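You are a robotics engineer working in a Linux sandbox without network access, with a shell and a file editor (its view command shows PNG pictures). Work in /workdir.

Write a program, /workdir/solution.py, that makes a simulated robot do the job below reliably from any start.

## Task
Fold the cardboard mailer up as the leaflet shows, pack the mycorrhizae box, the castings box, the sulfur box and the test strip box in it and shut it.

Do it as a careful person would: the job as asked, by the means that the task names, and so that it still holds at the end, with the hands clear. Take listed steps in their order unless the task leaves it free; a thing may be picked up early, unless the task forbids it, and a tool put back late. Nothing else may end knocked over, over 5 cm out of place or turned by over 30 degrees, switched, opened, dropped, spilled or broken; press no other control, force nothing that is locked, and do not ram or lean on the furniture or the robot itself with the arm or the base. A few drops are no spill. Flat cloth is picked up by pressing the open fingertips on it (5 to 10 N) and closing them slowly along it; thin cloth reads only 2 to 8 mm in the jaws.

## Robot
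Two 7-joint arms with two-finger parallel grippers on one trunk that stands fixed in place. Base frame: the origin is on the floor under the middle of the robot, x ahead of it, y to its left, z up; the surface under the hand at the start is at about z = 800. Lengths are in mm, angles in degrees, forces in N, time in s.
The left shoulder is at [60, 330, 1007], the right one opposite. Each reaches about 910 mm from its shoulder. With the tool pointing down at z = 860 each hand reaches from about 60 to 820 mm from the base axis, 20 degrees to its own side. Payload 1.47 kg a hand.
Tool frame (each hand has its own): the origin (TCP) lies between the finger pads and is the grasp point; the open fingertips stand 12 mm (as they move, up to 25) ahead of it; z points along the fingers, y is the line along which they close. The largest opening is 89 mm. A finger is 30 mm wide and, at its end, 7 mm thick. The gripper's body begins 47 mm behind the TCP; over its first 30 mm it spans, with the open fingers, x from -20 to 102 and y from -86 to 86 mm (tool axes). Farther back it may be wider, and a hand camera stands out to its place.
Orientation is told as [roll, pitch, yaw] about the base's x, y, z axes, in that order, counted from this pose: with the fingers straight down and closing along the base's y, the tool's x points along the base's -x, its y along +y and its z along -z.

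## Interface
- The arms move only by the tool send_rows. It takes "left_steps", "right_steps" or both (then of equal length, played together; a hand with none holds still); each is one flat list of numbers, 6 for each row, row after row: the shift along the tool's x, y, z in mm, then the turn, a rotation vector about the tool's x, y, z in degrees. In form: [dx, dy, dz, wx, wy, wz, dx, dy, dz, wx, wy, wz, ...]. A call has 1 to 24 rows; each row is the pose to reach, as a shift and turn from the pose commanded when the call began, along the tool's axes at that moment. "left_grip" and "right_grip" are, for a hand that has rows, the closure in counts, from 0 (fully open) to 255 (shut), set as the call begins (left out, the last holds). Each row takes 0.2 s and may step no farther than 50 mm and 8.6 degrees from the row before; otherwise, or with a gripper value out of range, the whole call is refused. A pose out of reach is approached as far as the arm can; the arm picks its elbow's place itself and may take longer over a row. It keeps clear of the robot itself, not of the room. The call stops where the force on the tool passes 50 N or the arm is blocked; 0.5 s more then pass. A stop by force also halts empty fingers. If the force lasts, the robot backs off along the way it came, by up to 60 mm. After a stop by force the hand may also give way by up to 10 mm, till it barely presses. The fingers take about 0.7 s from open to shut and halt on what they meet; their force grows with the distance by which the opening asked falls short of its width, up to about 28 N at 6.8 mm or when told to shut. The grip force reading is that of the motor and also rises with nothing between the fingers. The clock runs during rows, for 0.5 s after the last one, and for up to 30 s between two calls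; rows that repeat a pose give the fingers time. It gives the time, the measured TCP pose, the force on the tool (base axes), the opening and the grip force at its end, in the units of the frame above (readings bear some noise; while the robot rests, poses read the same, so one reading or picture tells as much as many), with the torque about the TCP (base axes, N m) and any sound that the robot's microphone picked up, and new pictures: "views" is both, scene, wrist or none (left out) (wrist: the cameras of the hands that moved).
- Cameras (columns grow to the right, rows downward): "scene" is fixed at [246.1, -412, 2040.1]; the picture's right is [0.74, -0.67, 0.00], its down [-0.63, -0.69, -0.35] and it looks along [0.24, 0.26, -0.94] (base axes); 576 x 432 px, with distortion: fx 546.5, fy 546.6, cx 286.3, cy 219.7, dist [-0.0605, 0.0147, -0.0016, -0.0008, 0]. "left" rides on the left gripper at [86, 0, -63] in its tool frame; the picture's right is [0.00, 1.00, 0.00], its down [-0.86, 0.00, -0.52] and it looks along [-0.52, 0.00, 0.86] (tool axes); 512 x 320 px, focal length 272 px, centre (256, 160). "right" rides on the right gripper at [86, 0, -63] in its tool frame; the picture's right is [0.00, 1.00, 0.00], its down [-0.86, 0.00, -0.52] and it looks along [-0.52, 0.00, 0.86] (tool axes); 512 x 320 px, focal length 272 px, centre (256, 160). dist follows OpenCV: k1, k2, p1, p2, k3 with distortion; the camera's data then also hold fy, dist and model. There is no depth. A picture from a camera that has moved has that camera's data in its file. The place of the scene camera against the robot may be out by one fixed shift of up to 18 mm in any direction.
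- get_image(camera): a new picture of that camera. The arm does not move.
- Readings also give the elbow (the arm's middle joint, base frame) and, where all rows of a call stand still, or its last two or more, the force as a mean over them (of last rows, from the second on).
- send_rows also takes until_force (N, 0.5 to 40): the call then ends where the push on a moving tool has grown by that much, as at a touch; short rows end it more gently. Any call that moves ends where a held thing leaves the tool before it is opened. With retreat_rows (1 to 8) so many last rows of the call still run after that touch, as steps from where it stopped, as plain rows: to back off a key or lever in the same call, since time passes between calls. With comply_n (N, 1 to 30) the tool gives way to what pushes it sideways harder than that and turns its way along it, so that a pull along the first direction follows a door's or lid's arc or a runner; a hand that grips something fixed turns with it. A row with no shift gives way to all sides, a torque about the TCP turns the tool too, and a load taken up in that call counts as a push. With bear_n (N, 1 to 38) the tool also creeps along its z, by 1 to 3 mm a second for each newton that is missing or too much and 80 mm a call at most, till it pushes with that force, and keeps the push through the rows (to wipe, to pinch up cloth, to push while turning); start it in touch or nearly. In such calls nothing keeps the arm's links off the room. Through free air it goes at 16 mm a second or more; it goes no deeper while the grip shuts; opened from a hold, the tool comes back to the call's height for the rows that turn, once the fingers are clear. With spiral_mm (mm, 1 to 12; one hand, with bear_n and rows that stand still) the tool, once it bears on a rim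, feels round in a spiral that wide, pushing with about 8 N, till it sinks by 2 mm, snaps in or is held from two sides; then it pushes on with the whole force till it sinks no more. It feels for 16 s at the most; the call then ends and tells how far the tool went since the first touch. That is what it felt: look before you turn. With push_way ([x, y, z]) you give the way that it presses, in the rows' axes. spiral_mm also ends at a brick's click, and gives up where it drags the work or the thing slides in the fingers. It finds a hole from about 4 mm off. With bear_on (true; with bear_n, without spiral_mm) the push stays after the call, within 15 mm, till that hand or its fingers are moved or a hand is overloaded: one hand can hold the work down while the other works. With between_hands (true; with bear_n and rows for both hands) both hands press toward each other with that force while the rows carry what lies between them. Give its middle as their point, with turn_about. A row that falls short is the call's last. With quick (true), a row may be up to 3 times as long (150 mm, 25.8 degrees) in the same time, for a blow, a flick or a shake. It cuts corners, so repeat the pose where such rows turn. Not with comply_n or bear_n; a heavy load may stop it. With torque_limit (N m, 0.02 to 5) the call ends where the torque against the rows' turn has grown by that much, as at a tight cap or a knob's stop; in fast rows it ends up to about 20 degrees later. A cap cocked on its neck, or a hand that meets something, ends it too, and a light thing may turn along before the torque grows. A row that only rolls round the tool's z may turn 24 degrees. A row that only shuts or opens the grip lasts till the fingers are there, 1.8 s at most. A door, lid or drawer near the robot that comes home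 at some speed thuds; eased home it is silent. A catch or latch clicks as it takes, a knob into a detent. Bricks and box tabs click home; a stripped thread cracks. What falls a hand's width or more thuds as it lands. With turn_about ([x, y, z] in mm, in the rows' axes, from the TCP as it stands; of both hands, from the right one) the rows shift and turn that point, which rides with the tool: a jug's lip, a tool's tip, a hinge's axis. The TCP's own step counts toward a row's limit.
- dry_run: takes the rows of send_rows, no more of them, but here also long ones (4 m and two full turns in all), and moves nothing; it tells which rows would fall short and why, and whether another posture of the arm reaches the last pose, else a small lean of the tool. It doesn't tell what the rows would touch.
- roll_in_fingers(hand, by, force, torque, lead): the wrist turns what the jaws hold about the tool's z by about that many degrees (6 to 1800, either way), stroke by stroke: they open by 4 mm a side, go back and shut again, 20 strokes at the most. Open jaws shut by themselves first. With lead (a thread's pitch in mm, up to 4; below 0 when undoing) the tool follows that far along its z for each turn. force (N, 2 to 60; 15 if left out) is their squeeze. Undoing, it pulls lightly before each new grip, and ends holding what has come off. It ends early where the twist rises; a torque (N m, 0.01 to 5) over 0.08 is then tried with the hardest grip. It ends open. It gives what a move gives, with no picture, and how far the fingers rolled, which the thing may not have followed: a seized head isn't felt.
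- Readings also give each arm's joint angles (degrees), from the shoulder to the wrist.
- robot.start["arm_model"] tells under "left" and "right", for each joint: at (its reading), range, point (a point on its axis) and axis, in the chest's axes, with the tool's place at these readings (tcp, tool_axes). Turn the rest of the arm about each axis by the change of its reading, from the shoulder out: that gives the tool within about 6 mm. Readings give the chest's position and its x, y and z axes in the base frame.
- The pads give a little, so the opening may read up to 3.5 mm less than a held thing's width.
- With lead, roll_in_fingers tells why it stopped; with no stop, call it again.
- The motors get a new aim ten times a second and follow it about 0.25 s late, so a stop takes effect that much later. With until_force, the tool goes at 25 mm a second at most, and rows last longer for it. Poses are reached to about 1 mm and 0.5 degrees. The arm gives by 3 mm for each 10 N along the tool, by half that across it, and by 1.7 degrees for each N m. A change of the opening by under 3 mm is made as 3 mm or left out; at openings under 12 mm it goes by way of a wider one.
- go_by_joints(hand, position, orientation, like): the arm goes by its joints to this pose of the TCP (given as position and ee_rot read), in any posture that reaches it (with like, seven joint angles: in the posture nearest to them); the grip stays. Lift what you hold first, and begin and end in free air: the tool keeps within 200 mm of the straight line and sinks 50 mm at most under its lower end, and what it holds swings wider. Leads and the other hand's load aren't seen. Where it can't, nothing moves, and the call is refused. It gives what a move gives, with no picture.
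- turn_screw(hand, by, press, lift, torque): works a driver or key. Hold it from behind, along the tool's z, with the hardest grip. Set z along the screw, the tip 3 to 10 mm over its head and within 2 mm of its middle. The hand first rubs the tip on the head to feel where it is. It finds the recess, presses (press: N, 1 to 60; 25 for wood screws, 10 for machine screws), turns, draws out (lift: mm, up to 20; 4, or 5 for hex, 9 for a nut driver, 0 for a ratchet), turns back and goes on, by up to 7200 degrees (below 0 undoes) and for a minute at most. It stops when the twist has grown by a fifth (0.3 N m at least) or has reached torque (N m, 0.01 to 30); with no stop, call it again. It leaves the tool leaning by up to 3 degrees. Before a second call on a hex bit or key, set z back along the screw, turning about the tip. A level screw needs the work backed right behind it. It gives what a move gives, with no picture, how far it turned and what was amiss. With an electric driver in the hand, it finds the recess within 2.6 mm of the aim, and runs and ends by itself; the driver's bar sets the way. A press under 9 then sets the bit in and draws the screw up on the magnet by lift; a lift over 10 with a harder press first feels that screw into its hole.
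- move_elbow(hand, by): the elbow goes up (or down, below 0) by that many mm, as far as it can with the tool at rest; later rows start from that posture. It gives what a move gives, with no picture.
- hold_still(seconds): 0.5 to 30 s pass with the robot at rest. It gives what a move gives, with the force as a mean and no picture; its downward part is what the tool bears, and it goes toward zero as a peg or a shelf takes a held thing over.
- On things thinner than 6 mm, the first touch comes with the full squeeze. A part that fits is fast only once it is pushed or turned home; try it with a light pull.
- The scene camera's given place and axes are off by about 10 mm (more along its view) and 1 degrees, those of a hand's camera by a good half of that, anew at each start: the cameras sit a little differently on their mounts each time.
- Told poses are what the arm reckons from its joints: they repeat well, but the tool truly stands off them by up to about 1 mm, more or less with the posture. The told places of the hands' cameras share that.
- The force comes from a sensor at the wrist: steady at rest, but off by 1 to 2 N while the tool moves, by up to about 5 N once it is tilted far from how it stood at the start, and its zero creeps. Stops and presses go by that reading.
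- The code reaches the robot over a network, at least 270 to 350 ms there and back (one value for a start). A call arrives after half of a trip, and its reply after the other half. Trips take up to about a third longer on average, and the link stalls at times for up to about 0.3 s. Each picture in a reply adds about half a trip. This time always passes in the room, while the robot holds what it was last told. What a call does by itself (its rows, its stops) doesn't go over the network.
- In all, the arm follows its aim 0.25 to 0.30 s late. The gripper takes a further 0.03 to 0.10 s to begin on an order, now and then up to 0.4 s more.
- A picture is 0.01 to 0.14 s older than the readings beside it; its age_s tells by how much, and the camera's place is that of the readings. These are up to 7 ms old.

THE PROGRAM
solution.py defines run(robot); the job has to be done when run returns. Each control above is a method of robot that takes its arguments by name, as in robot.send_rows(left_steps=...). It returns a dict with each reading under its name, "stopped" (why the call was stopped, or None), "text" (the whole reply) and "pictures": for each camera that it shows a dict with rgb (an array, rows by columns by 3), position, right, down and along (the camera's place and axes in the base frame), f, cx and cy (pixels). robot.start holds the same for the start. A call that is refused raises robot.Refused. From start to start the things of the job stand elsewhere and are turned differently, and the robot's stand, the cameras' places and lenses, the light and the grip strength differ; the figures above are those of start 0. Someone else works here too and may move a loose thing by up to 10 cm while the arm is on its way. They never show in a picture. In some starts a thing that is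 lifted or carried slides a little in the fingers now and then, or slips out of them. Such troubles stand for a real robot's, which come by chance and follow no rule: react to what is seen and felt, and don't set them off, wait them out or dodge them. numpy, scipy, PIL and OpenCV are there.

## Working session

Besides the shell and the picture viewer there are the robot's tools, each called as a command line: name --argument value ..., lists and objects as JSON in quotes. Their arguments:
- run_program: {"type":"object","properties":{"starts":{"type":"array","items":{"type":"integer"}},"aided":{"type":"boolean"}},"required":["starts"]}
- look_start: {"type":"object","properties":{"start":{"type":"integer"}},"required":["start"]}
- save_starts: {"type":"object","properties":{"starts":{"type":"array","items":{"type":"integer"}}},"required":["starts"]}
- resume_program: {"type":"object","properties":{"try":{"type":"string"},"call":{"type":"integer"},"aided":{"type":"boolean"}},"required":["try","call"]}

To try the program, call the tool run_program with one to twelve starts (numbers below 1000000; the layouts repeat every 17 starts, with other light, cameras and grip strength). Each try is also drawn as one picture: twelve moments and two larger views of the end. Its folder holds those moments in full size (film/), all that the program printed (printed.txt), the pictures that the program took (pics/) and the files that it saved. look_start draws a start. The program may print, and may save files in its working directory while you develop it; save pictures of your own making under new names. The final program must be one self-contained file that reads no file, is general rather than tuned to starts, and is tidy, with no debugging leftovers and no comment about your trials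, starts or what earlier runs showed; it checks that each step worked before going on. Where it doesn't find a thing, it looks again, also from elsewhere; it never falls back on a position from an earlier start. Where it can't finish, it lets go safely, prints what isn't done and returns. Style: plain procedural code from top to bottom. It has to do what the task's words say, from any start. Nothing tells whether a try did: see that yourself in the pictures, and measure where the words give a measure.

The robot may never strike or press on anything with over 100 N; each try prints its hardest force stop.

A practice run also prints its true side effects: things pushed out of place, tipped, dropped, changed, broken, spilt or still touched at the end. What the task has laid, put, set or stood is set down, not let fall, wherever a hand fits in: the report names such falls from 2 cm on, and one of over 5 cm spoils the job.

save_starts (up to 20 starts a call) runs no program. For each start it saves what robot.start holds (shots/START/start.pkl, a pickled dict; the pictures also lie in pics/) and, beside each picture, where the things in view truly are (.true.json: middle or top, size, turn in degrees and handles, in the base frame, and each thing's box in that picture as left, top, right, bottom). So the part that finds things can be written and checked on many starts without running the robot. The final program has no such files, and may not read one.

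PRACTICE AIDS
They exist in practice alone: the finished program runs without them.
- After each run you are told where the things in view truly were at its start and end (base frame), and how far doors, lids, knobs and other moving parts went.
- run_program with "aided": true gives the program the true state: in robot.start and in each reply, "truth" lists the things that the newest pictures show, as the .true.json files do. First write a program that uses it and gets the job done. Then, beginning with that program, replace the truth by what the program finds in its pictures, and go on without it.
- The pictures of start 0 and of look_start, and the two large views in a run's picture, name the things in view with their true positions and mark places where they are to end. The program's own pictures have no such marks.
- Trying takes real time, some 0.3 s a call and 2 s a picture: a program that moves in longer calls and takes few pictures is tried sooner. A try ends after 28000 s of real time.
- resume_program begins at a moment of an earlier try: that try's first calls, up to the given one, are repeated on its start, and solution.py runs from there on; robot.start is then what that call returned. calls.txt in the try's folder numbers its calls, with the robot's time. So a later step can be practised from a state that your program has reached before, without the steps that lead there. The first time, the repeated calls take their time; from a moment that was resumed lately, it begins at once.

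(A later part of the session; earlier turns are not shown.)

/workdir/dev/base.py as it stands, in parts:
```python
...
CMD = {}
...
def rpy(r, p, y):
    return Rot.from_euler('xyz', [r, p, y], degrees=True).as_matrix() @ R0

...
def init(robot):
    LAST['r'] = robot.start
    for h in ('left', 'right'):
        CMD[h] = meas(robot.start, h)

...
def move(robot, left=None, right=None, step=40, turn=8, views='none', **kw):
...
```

```bash
cd /workdir; ls -R runs/002_start0; cat runs/002_start0/calls.txt; head -c 5000 runs/002_start0/printed.txt
```

```text
runs/002_start0:
calls.txt
film
film.png
pics
printed.txt
solution.py

runs/002_start0/film:
00_0s.png
01_2s.png
02_2s.png
03_8s.png
04_8s.png
05_13s.png
06_13s.png
07_15s.png
08_15s.png
09_22s.png
10_22s.png
11_23s.png

runs/002_start0/pics:
000_left.json
000_left.png
000_right.json
000_right.png
000_scene.json
000_scene.png
001_left.json
001_left.png
001_right.json
001_right.png
001_scene.json
001_scene.png
002_right.json
002_right.png
003_right.json
003_right.png
005_right.json
005_right.png
008_right.json
008_right.png
008_scene.json
008_scene.png
010_left.json
010_left.png
010_right.json
010_right.png
010_scene.json
010_scene.png
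1 2.3 s send_rows
2 5.1 s send_rows
3 7.7 s send_rows
4 10.1 s send_rows
5 12.9 s send_rows
6 15.3 s send_rows
7 18.0 s send_rows
8 22.4 s send_rows
['stopped', 'text', 't', 'left_position', 'left_ee_rot', 'left_force', 'left_wrist_torque', 'left_width', 'left_grip_force', 'left_joint angles', 'left_elbow', 'right_position', 'right_ee_rot', 'right_force', 'right_wrist_torque', 'right_width', 'right_grip_force', 'right_joint angles', 'right_elbow', 'chest position', 'chest axes', 'truth', 'pictures', 'arm_model']
t: 2.3
left_position: [519.7, 330.6, 1050.3]
left_ee_rot: [0.0, 0.0, 0.1]
left_force: [0.0, 0.1, 0.5]
left_wrist_torque: [-0.01, 0.0, 0.0]
left_width: 88.8
left_grip_force: 0.0
left_joint angles: [55.5, -6.6, -52.6, 107.5, -5.4, 76.5, -175.7]
left_elbow: [93.0, 355.0, 1301.9]
right_position: [680.4, -170.8, 1061.0]
right_ee_rot: [-0.2, -29.8, -7.9]
right_force: [-0.8, 0.1, 0.3]
right_wrist_torque: [-0.03, -0.09, 0.0]
right_width: 88.8
right_grip_force: 0.1
right_joint angles: [71.3, 22.7, -62.9, 97.1, 12.2, 44.4, -163.4]
right_elbow: [148.2, -217.0, 1268.0]
left joints allow a turn about the tool's z of: [0.0, -350.0]
right joints allow a turn about the tool's z of: [360.0, -20.0]
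chest position: [-0.2, 0.0, 1007.0]
chest axes: [[1.0, 0.0001, 0.0001], [-0.0001, 1.0, 0.0001], [-0.0001, -0.0001, 1.0]]
t: 15.3
left_position: [520.0, 330.6, 1050.1]
left_ee_rot: [0.0, 0.0, 0.0]
left_force: [-0.1, 0.2, 0.0]
left_wrist_torque: [-0.04, -0.02, -0.02]
left_width: 88.8
left_grip_force: 0.1
left_joint angles: [55.4, -6.5, -52.6, 107.5, -5.3, 76.5, -175.7]
left_elbow: [93.0, 355.0, 1301.9]
right_position: [607.9, -92.9, 1040.3]
right_ee_rot: [0.1, 14.4, 0.1]
right_force: [-0.1, -0.1, -0.5]
right_wrist_torque: [0.01, 0.0, 0.0]
right_width: 88.8
right_grip_force: 0.0
right_joint angles: [26.6, 52.8, -23.5, 25.2, 23.7, 117.3, -161.9]
right_elbow: [304.1, -231.0, 1146.0]
right hand out of reach, approached as far as the arm can: row 3 (row 3: the arm is stretched; short by 25.0 mm and 4.0 degrees)
right joints allow a turn about the tool's z of: [340.0, -20.0]
chest position: [-0.2, 0.0, 1007.0]
chest axes: [[1.0, 0.0, 0.0], [0.0, 1.0, 0.0], [0.0, 0.0, 1.0]]
[{'name': 'cardboard mailer', 'centre': [520.0, 11.0, 801.0], 'size': [176.0, 103.0, 3.0], 'yaw': -109.0, 'tilt': 0, 'foot_top_z': [800.0, 803.0]}, {'name': 'mycorrhizae box', 'centre': [391.0, 261.0, 810.0], 'size': [62.0, 38.0, 20.0], 'yaw': 11.0, 'tilt': 0, 'foot_top_z': [800.0, 820.0]}, {'name': 'cardboard mailer inside', 'top': [524.0, 9.0, 803.0], 'size': [132.0, 76.0], 'yaw': -109.0}, {'name': 'castings box', 'centre': [515.0, 240.0, 810.0], 'size': [62.0, 38.0, 20.0], 'yaw': 17.0, 'tilt': 0, 'foot_top_z': [800.0, 820.0]}, {'name': 'sulfur box', 'centre': [397.0, -297.0, 810.0], 'size': [62.0, 38.0, 20.0], 'yaw': -13.0, 'tilt': 0, 'foot_top_z': [800.0, 820.0]}, {'name': 'test strip box', 'centre': [527.0, -312.0, 810.0], 'size': [62.0, 38.0, 20.0], 'yaw': -25.0, 'tilt': 0, 'foot_top_z': [800.0, 820.0]},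 {'name': 'cardboard mailer right lid wing', 'centre': [634.0, -132.0, 801.0], 'handles': [[639.0, -151.0, 801.0]], 'moves': 'turns', 'axis': [-0.94, 0.33, 0.0], 'pivot': [638.0, -113.0, 801.0], 'now': 0.0, 'shut_open': [90.0, 0.0]}, {'name': 'cardboard mailer right back ear', 'centre': [557.0, -116.0, 801.0], 'handles': [[547.0, -131.0, 801.0]], 'moves': 'turns', 'axis': [-0.94, 0.33, 0.0], 'pivot': [566.0, -96.0, 801.0], 'now': 0.0, 'shut_open': [90.0, 0.0]}, {'name': 'cardboard mailer lid', 'centre': [666.0, -41.0, 801.0], 'moves': 'turns', 'axis': [-0.33, -0.94, 0.0], 'pivot': [618.0, -24.0, 801.0], 'now': -0.0, 'shut_open': [90.0, 0.0]}, {'name': 'cardboard mailer back wall', 'centre': [594.0, -15.0, 801.0], 'moves': 'turns', 'axis': [-0.33, -0.94, 0.0], 'pivot': [568.0, -6.0, 801.0], 'now': -0.0, 'shut_open': [90.0, 0.0]}, {'name': 'cardboard mailer right outer wall', 'centre': [482.0, -98.0, 801.0], 'moves': 'turns', 'axis': [-0.94, 0.33, 0.0], 'pivot': [491.0, -73.0, 801.0], 'now': -0.0, 'shut_open': [90.0, 0.0]}, {'name': 'cardboard mailer tuck flap', 'centre': [734.0, -65.0, 801.0], 'handles': [[748.0, -70.0, 801.0]], 'moves': 'turns', 'axis': [-0.33, -0.94, 0.0], 'pivot': [712.0, -57.0, 801.0], 'now': -0.0, 'shut_open': [90.0, 0.0]}, {'name': 'cardboard mailer right wall top', 'centre': [472.0, -126.0, 801.0], 'moves': 'turns', 'axis': [-0.94, 0.33, 0.0], 'pivot': [473.0, -123.0, 801.0], 'now': -0.0, 'shut_open': [90.0, 0.0]}, {'name': 'cardboard mailer right inner wall', 'centre': [462.0, -153.0, 801.0], 'handles': [[456.0, -171.0, 801.0]], 'moves': 'turns', 'axis': [-0.94, 0.33, 0.0], 'pivot': [471.0, -129.0, 801.0], 'now': -0.0, 'shut_open': [90.0, 0.0]}, {'name': 'cardboard mailer left lid wing', 'centre': [698.0, 50.0, 801.0], 'handles': [[714.0, 62.0, 801.0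]], 'moves': 'turns', 'axis': [0.94, -0.33, 0.0], 'pivot': [689.0, 33.0, 801.0], 'now': 0.0, 'shut_open': [90.0, 0.0]}, {'name': 'cardboard mailer left back ear', 'centre': [628.0, 86.0, 801.0], 'handles': [[630.0, 104.0, 801.0]], 'moves': 'turns', 'axis': [0.94, -0.33, 0.0], 'pivot': [622.0, 65.0, 801.0], 'now': 0.0, 'shut_open': [90
```

View /workdir/runs/002_start0/film.png

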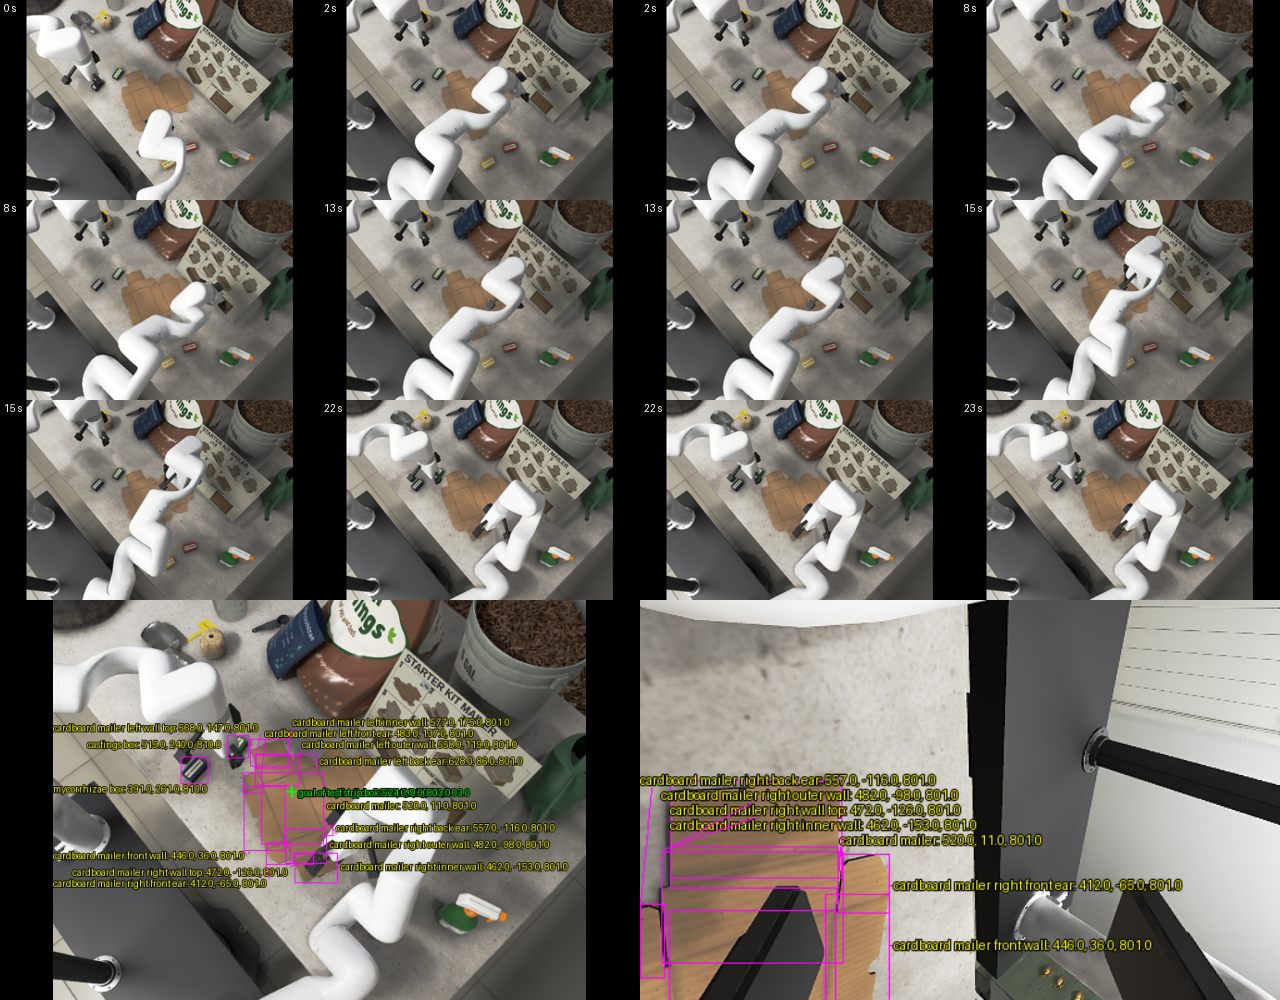

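```bash
cd /workdir; python3 -c "
from PIL import Image
P='runs/002_start0/pics/'
for n in ['001','002','003','005']:
    im=Image.open(P+n+'_right.png').rotate(180); im.resize((1536,960),Image.LANCZOS).save(f'v/leaf{n}.png')
im=Image.open(P+'010_left.png').rotate(180); im.resize((1536,960),Image.LANCZOS).save(f'v/a.png')
"
```

```text
(no output)
```

View /workdir/v/leaf001.png

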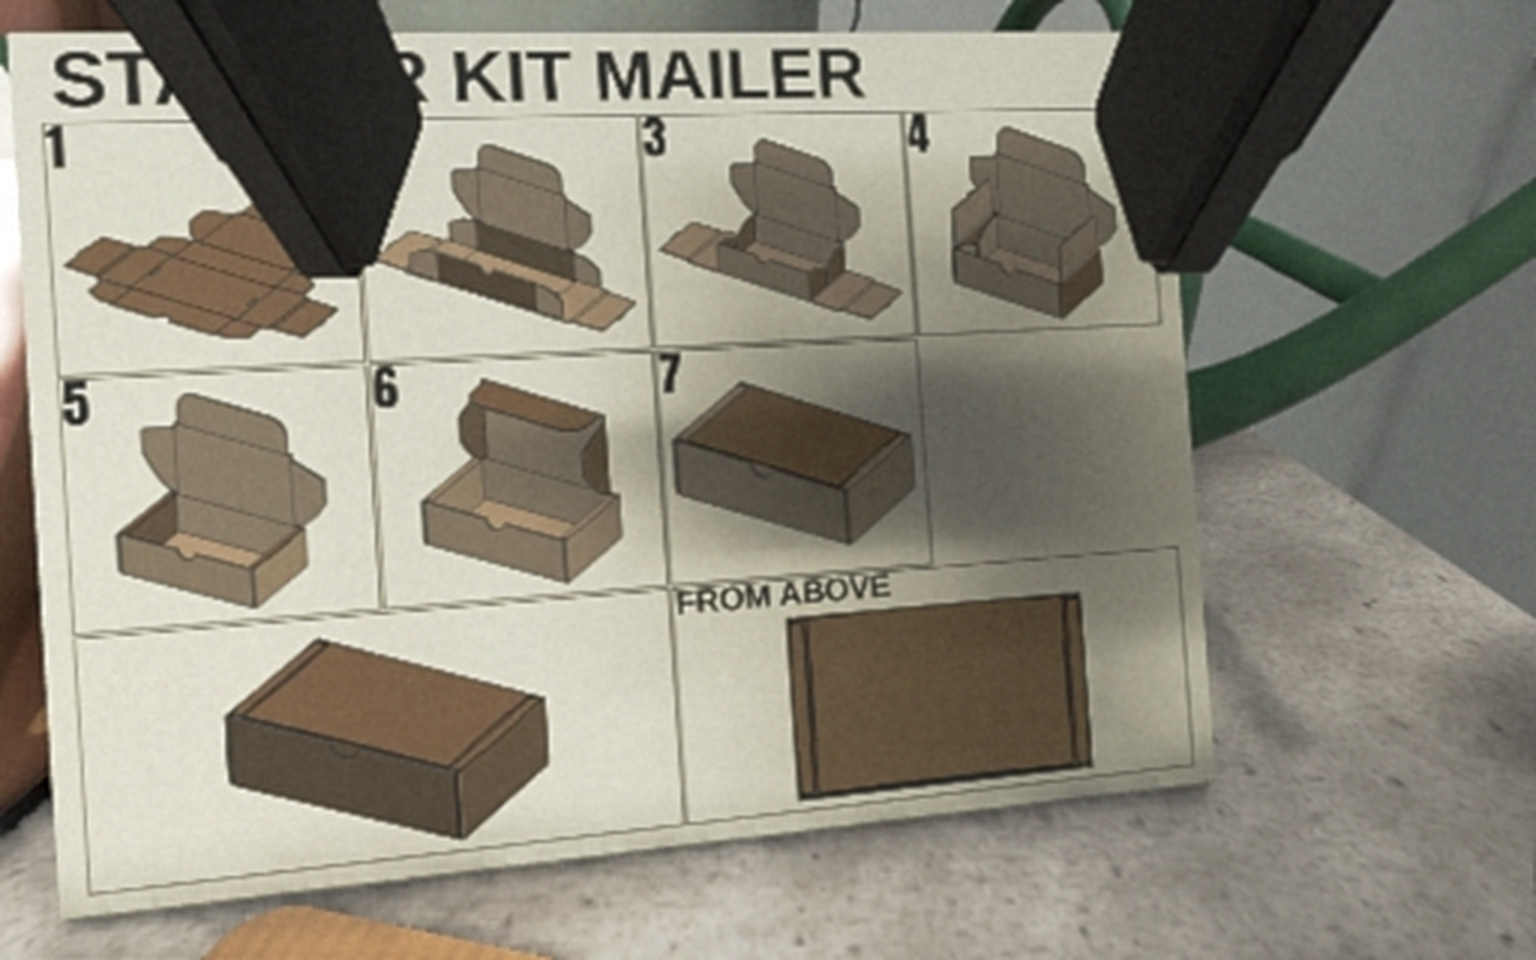

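View /workdir/v/leaf002.png

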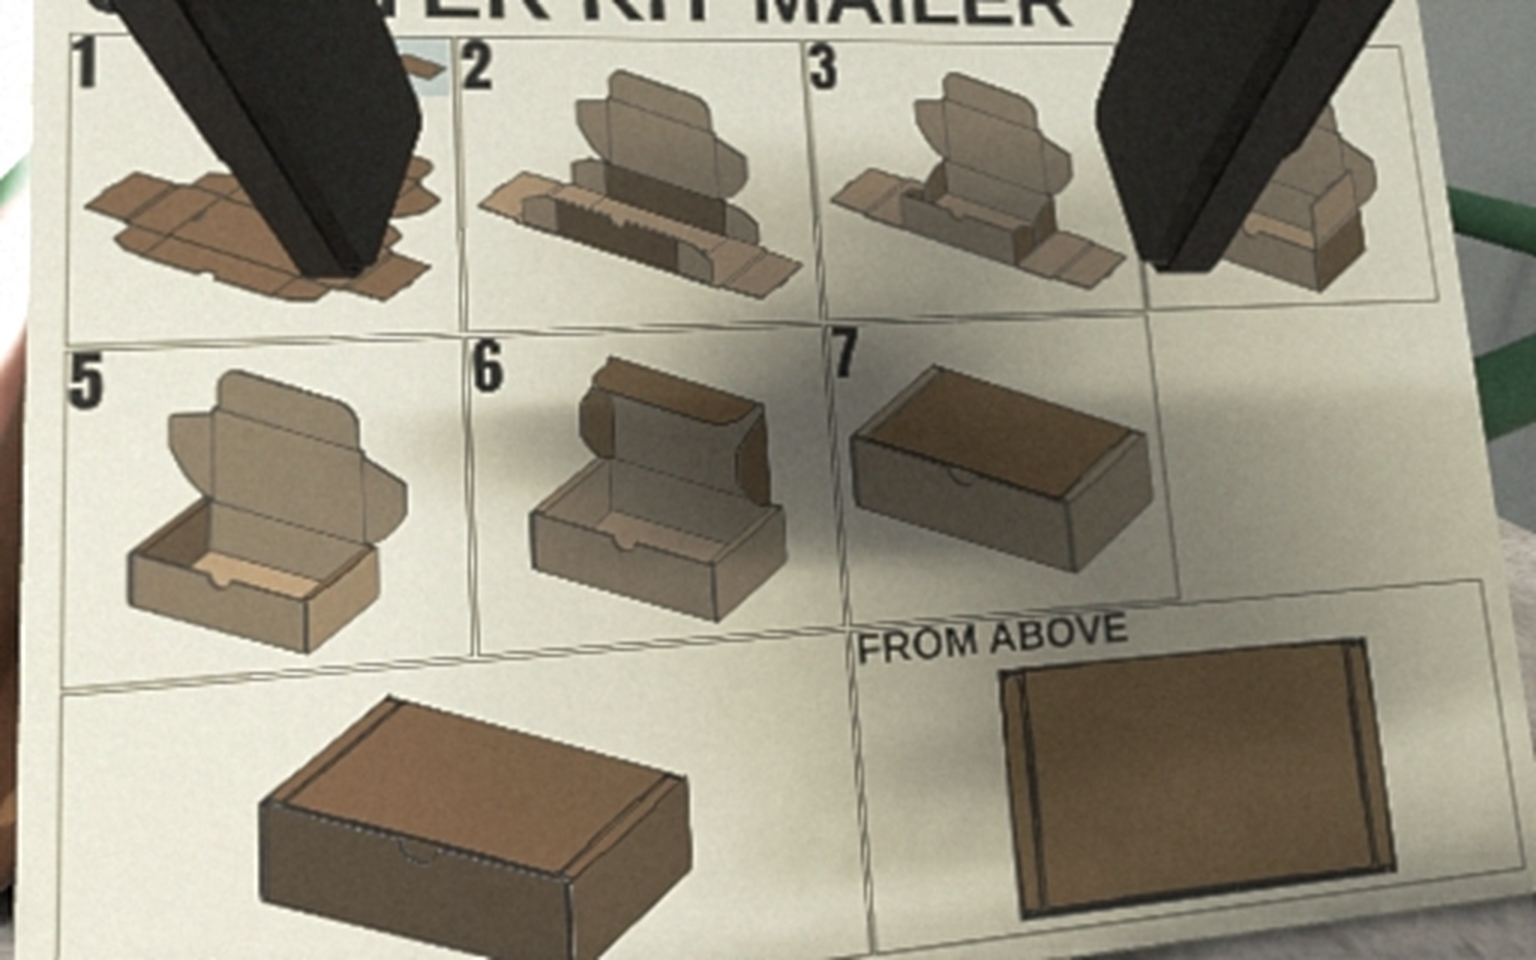

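```bash
cd /workdir; python3 -m pip list 2>/dev/null | head -40; cat dev/base.py > solution.py; cat >> solution.py <<'E'

def show(r):
    print('\n'.join(l for l in r['text'].split('\n') if not l.startswith('chest')))
def run(robot):
    init(robot)
    r = move(robot, left=([420, 250, 1050], rpy(0, 0, 0)), right=([520, -120, 1000], rpy(0, 0, 0)))
    r = move(robot, left=([430, 60, 1060], rpy(-85, 0, 0)), views='both'); show(r)
    r = move(robot, left=CMD['left'], right=([520, -120, 1000], rpy(0, 0, -60)), right_grip=255, views='wrist'); show(r)
    r = move(robot, left=CMD['left'], right=([500, -60, 1020], rpy(0, 0, -58)), views='wrist'); show(r)
    r = move(robot, left=CMD['left'], right=([500, -60, 1020], rpy(0, 0, -148)), views='wrist'); show(r)
    r = move(robot, left=([430, 120, 1060], rpy(-85, 0, 0)), right=([520, -120, 1000], rpy(0, 0, -148)), views='wrist'); show(r)
    r = move(robot, left=CMD['left'], right=([520, -120, 1000], rpy(0, 0, -58)), right_grip=0, views='both'); show(r)
    r = move(robot, left=([420, 250, 1050], rpy(0, 0, 0)), right=([600, -160, 1050], rpy(0, 0, 0)))
    r = move(robot, right=([790, -20, 1070], rpy(0, -35, -8)), views='wrist'); show(r)
    r = move(robot, right=([820, -20, 1050], rpy(0, -35, -8)), views='wrist'); show(r)
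E
```

```text
(no output)
```

run_program --starts '[0]' --aided true

```text
start 0: the program ran to its end; ended at 27 s after 10 calls; force stops 0; side effects: none; picture: runs/003_start0/film.png
truly, at the start (base frame, mm): cardboard mailer middle [520.0, 11.0, 801.0], turned -109.0 degrees; mycorrhizae box middle [391.0, 261.0, 810.0], turned 11.0 degrees; cardboard mailer inside top [524.0, 9.0, 803.0], turned -109.0 degrees; castings box middle [515.0, 240.0, 810.0], turned 17.0 degrees; sulfur box middle [397.0, -297.0, 810.0], turned -13.0 degrees; test strip box middle [527.0, -312.0, 810.0], turned -25.0 degrees; cardboard mailer right inner wall middle [462.0, -153.0, 801.0], turned to -0.0 degrees (shut 90.0, open 0.0); cardboard mailer right wall top middle [472.0, -126.0, 801.0], turned to -0.0 degrees (shut 90.0, open 0.0); cardboard mailer right outer wall middle [482.0, -98.0, 801.0], turned to -0.0 degrees (shut 90.0, open 0.0); cardboard mailer right front ear middle [412.0, -65.0, 801.0], turned to -0.0 degrees (shut 90.0, open 0.0); cardboard mailer right back ear middle [557.0, -116.0, 801.0], turned to 0.0 degrees (shut 90.0, open 0.0); cardboard mailer left front ear middle [483.0, 137.0, 801.0], turned to -0.0 degrees (shut 90.0, open 0.0); cardboard mailer front wall middle [446.0, 36.0, 801.0], turned to 0.0 degrees (shut 90.0, open 0.0); cardboard mailer right lid wing middle [634.0, -132.0, 801.0], turned to 0.0 degrees (shut 90.0, open 0.0); small spray bottle middle [620.0, -485.0, 912.0], turned 110.0 degrees; cardboard mailer left outer wall middle [558.0, 119.0, 801.0], turned to -0.0 degrees (shut 90.0, open 0.0)
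truly, at the end (base frame, mm): cardboard mailer middle [520.0, 11.0, 801.0], turned -109.0 degrees; mycorrhizae box middle [391.0, 261.0, 810.0], turned 11.0 degrees; castings box middle [515.0, 240.0, 810.0], turned 17.0 degrees; sulfur box middle [397.0, -297.0, 810.0], turned -13.0 degrees; test strip box middle [527.0, -312.0, 810.0], turned -25.0 degrees; mailer leaflet middle [875.0, -155.0, 933.0], turned -90.0 degrees; cardboard mailer tuck flap middle [734.0, -65.0, 801.0], turned to -0.0 degrees (shut 90.0, open 0.0); cardboard mailer left front ear middle [483.0, 137.0, 801.0], turned to -0.0 degrees (shut 90.0, open 0.0); cardboard mailer left lid wing middle [698.0, 50.0, 801.0], turned to 0.0 degrees (shut 90.0, open 0.0); cardboard mailer lid middle [666.0, -41.0, 801.0], turned to -0.0 degrees (shut 90.0, open 0.0); cardboard mailer left inner wall middle [577.0, 175.0, 801.0], turned to -0.0 degrees (shut 90.0, open 0.0); cardboard mailer left wall top middle [568.0, 147.0, 801.0], turned to -0.0 degrees (shut 90.0, open 0.0); cardboard mailer left outer wall middle [558.0, 119.0, 801.0], turned to -0.0 degrees (shut 90.0, open 0.0); cardboard mailer right lid wing middle [634.0, -132.0, 801.0], turned to 0.0 degrees (shut 90.0, open 0.0); cardboard mailer left back ear middle [628.0, 86.0, 801.0], turned to 0.0 degrees (shut 90.0, open 0.0); cardboard mailer back wall middle [594.0, -15.0, 801.0], turned to -0.0 degrees (shut 90.0, open 0.0)
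truly, parts that move: cardboard mailer right inner wall turns from 90 (shut) to 0 (open) degrees: -0 at the start, -0 to -0 on the way, -0 at the end; cardboard mailer right wall top turns from 90 (shut) to 0 (open) degrees: -0 at the start, -0 to -0 on the way, -0 at the end; cardboard mailer right outer wall turns from 90 (shut) to 0 (open) degrees: -0 at the start, -0 to -0 on the way, -0 at the end; cardboard mailer right front ear turns from 90 (shut) to 0 (open) degrees: -0 at the start, -0 to -0 on the way, -0 at the end; cardboard mailer right back ear turns from 90 (shut) to 0 (open) degrees: 0 at the start, 0 to 0 on the way, 0 at the end; cardboard mailer left front ear turns from 90 (shut) to 0 (open) degrees: -0 at the start, -0 to -0 on the way, -0 at the end; cardboard mailer front wall turns from 90 (shut) to 0 (open) degrees: 0 at the start, 0 to 0 on the way, 0 at the end; cardboard mailer right lid wing turns from 90 (shut) to 0 (open) degrees: 0 at the start, 0 to 0 on the way, 0 at the end
position: [520.1, -119.6, 1000.1]
right_ee_rot: [-0.2, 0.0, -147.9]
right_force: [0.1, 0.5, -0.1]
right_wrist_torque: [-0.06, 0.02, 0.0]
right_width: 0.0
right_grip_force: 22.4
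right_joint angles: [95.1, 41.9, -93.6, 101.7, 42.3, 83.8, -37.4]
right_elbow: [95.0, -133.1, 1227.2]
left joints allow a turn about the tool's z of: [40.0, -360.0]
right joints allow a turn about the tool's z of: [230.0, -160.0]
t: 19.4
left_position: [430.2, 120.6, 1060.5]
left_ee_rot: [-85.1, -0.2, -0.1]
left_force: [0.1, -0.2, 0.1]
left_wrist_torque: [0.02, -0.01, -0.02]
left_width: 88.8
left_grip_force: 0.1
left_joint angles: [91.5, -91.2, -80.5, 147.5, -11.6, 32.6, -160.8]
left_elbow: [119.1, 621.9, 1009.0]
right_position: [520.1, -119.3, 999.6]
right_ee_rot: [0.0, 0.0, -57.9]
right_force: [0.2, 0.1, -0.3]
right_wrist_torque: [-0.02, 0.02, 0.0]
right_width: 88.8
right_grip_force: 0.1
right_joint angles: [94.4, 23.6, -81.3, 103.6, 24.4, 74.1, -115.3]
right_elbow: [101.9, -202.0, 1271.9]
left joints allow a turn about the tool's z of: [40.0, -360.0]
right joints allow a turn about the tool's z of: [320.0, -70.0]
t: 25.4
left_position: [419.9, 250.3, 1050.2]
left_ee_rot: [-0.2, -0.2, 0.1]
left_force: [0.0, -0.2, -0.3]
left_wrist_torque: [0.02, 0.01, 0.01]
left_width: 88.8
left_grip_force: 0.1
left_joint angles: [79.7, -39.2, -49.5, 123.0, -28.8, 85.3, -140.1]
left_elbow: [70.9, 493.0, 1255.8]
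right_position: [787.8, -20.9, 1070.4]
right_ee_rot: [0.0, -35.0, -8.0]
right_force: [-0.9, 0.8, 1.4]
right_wrist_torque: [-0.09, 0.0, -0.06]
right_width: 88.8
right_grip_force: 0.1
right_joint angles: [37.3, 61.3, -43.3, 24.1, 20.5, 69.5, -149.6]
right_elbow: [301.0, -192.0, 1114.0]
right joints allow a turn about the tool's z of: [0.0, 0.0]
t: 26.6
left_position: [420.1, 250.3, 1050.1]
left_ee_rot: [-0.2, -0.1, 0.1]
left_force: [0.0, 0.0, -0.2]
left_wrist_torque: [0.0, 0.0, 0.01]
left_width: 88.8
left_grip_force: 0.1
left_joint angles: [79.7, -39.1, -49.6, 122.9, -28.7, 85.3, -140.1]
left_elbow: [70.9, 493.0, 1255.8]
right_position: [788.1, -20.9, 1068.6]
right_ee_rot: [-0.1, -34.9, -7.9]
right_force: [-0.6, 1.0, 0.1]
right_wrist_torque: [-0.13, -0.06, -0.08]
right_width: 88.8
right_grip_force: 0.1
right_joint angles: [36.7, 62.0, -42.9, 22.8, 20.4, 70.1, -149.4]
right_elbow: [303.1, -193.0, 1111.1]
right hand out of reach, approached as far as the arm can: row 1 (row 1: the arm is stretched; short by 37.0 mm and 0.0 degrees)
right joints allow a turn about the tool's z of: [330.0, -30.0]
```

```bash
cd /workdir; ls runs/003_start0/pics; cat > dev/mont.py <<'E'
import sys
from PIL import Image, ImageDraw
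def mont(files, out, cols=3, scale=1.0, rot=None):
    ims=[]
    for f in files:
        im=Image.open(f).convert('RGB')
        if rot and 'scene' not in f and '/film/' not in f: im=im.rotate(rot,expand=True)
        im=im.resize((int(im.width*scale),int(im.height*scale)),Image.LANCZOS)
        ImageDraw.Draw(im).text((4,4),f.split('/')[-1],fill=(255,255,0))
        ims.append(im)
    w=max(i.width for i in ims); h=max(i.height for i in ims)
    W=Image.new('RGB',(w*cols,h*((len(ims)+cols-1)//cols)))
    for i,im in enumerate(ims): W.paste(im,(w*(i%cols),h*(i//cols)))
    W.save(out)
if __name__=='__main__':
    mont(sys.argv[5:],sys.argv[1],int(sys.argv[2]),float(sys.argv[3]),int(sys.argv[4]))
E
python3 dev/mont.py v/a.png 3 1.8 90 $(ls runs/003_start0/pics/*_left.png | tail -n +2); python3 dev/mont.py v/b.png 1 2.5 180 $(ls runs/003_start0/pics/*_right.png | tail -n 1); python3 -c "import matplotlib" ; python3 -c "import numba"; which gcc g++
```

```text
000_left.json
000_left.png
000_right.json
000_right.png
000_scene.json
000_scene.png
002_left.json
002_left.png
002_scene.json
002_scene.png
003_left.json
003_left.png
003_right.json
003_right.png
004_left.json
004_left.png
004_right.json
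004_right.png
005_left.json
005_left.png
005_right.json
005_right.png
007_left.json
007_left.png
007_right.json
007_right.png
008_left.json
008_left.png
008_right.json
008_right.png
008_scene.json
008_scene.png
010_right.json
010_right.png
012_right.json
012_right.pngTraceback (most recent call last):
  File "<string>", line 1, in <module>
    import matplotlib
ModuleNotFoundError: No module named 'matplotlib'
Traceback (most recent call last):
  File "<string>", line 1, in <module>
    import numba
ModuleNotFoundError: No module named 'numba'
which: no gcc in (/usr/local/sbin:/usr/local/bin:/usr/sbin:/usr/bin:/sbin:/bin)
which: no g++ in (/usr/local/sbin:/usr/local/bin:/usr/sbin:/usr/bin:/sbin:/bin)
```

View /workdir/v/a.png

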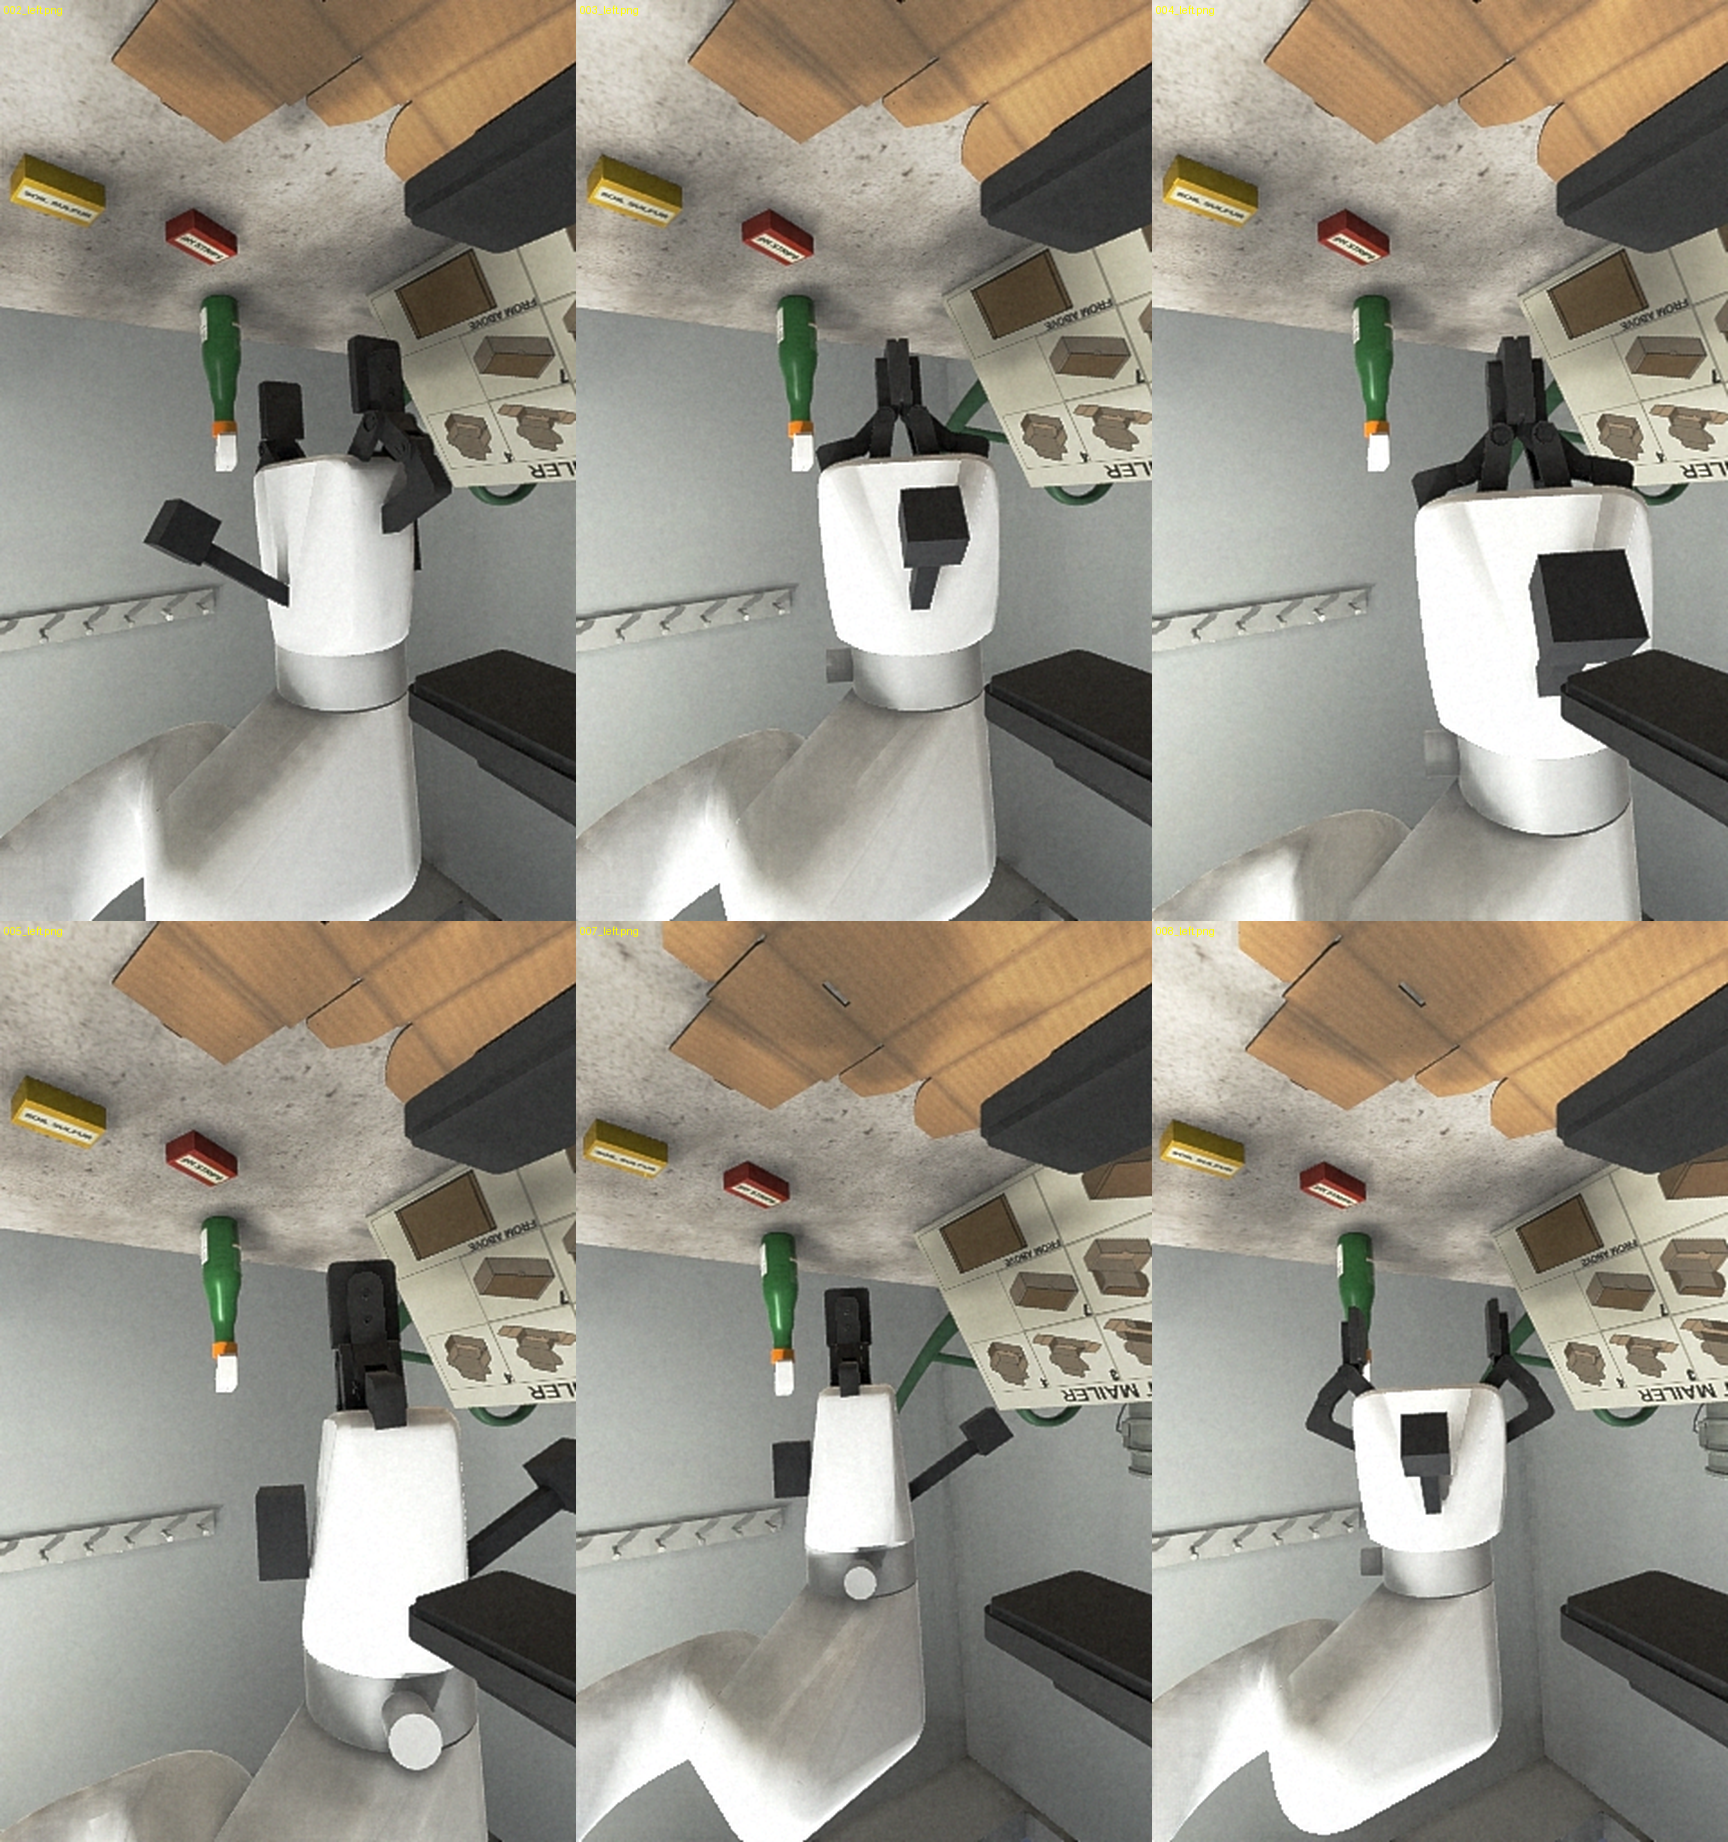

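View /workdir/v/b.png

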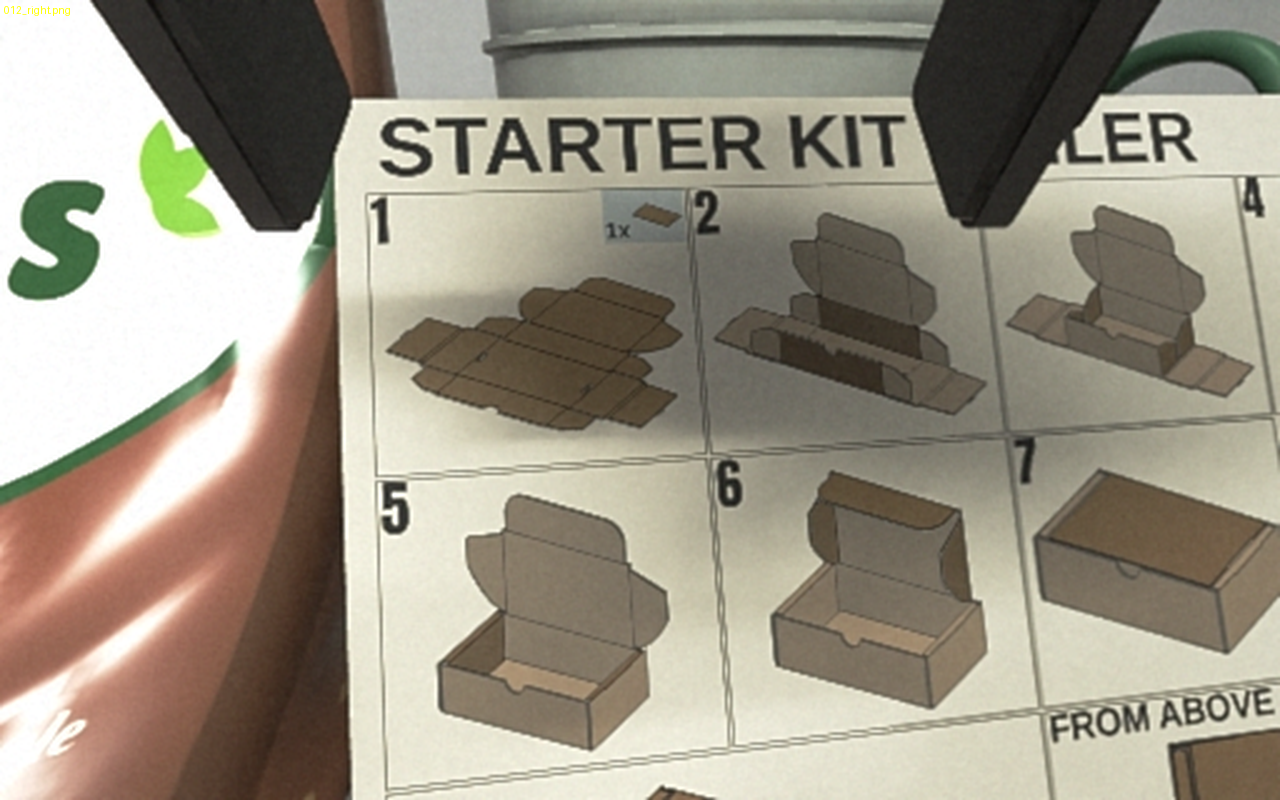

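```bash
cd /workdir; grep -E "^(t:|right_pos|right_ee|right_width)" runs/003_start0/printed.txt | paste - - - -; cat > dev/gm.py <<'E'
import sys; sys.path.insert(0,'dev')
from base import *
def load(p):
    c=json.load(open(p+'.json')); c['rgb']=np.array(Image.open(p+'.png').convert('RGB')); return c
def proj(c,P):
    d=P-np.array(c['position']); z=d@np.array(c['along'])
    return np.stack([c['cx']+c['f']*(d@np.array(c['right']))/z, c['cy']+c['f']*(d@np.array(c['down']))/z],-1)
def plane(c,p,R,ax,lim,s):
    a=np.arange(lim[0],lim[1],1/s); z=np.arange(lim[2],lim[3],1/s)
    A,Z=np.meshgrid(a,z)
    P=p+A[...,None]*R[:,ax]+Z[...,None]*R[:,2]
    uv=proj(c,P).astype(np.float32)
    im=cv2.remap(c['rgb'],uv[...,0],uv[...,1],cv2.INTER_CUBIC)
    im=(255*(im/255.)**0.6).astype(np.uint8)
    for g in range(-300,300,20):
        x=int((g-lim[0])*s); y=int((g-lim[2])*s)
        cv2.line(im,(x,0),(x,5000),(255,0,0) if g==0 else (0,200,255),1); cv2.line(im,(0,y),(5000,y),(255,0,0) if g==0 else (0,200,255),1)
        cv2.putText(im,str(g),(x+2,12),0,0.4,(255,255,0)); cv2.putText(im,str(g),(2,y-2),0,0.4,(255,255,0))
    return im
P='runs/003_start0/pics/'
a=plane(load(P+'004_left'),np.array([500,-60,1020.]),rpy(0,0,-58),1,(-90,90,-200,40),3.4)
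b=plane(load(P+'007_left'),np.array([520,-119.6,1000.]),rpy(0,0,-148),0,(-70,110,-200,40),3.4)
c=plane(load(P+'008_left'),np.array([520,-119.6,1000.]),rpy(0,0,-58),1,(-90,90,-200,40),3.4)
Image.fromarray(np.hstack([a,b,c])).save('v/a.png')
E
python3 dev/gm.py
```

```text
t: 6.3	right_position: [520.1, -119.8, 1000.3]	right_ee_rot: [-0.1, 0.3, 0.0]	right_width: 88.8
t: 9.1	right_position: [520.0, -119.8, 1000.4]	right_ee_rot: [-0.2, 0.0, -59.8]	right_width: 0.0
t: 10.7	right_position: [500.7, -60.2, 1020.4]	right_ee_rot: [0.0, -0.1, -58.0]	right_width: 0.0
t: 14.3	right_position: [500.6, -60.1, 1019.8]	right_ee_rot: [-0.1, 0.1, -148.0]	right_width: 0.0
t: 15.9	right_position: [520.1, -119.6, 1000.1]	right_ee_rot: [-0.2, 0.0, -147.9]	right_width: 0.0
t: 19.4	right_position: [520.1, -119.3, 999.6]	right_ee_rot: [0.0, 0.0, -57.9]	right_width: 88.8
t: 25.4	right_position: [787.8, -20.9, 1070.4]	right_ee_rot: [0.0, -35.0, -8.0]	right_width: 88.8
t: 26.6	right_position: [788.1, -20.9, 1068.6]	right_ee_rot: [-0.1, -34.9, -7.9]	right_width: 88.8
```

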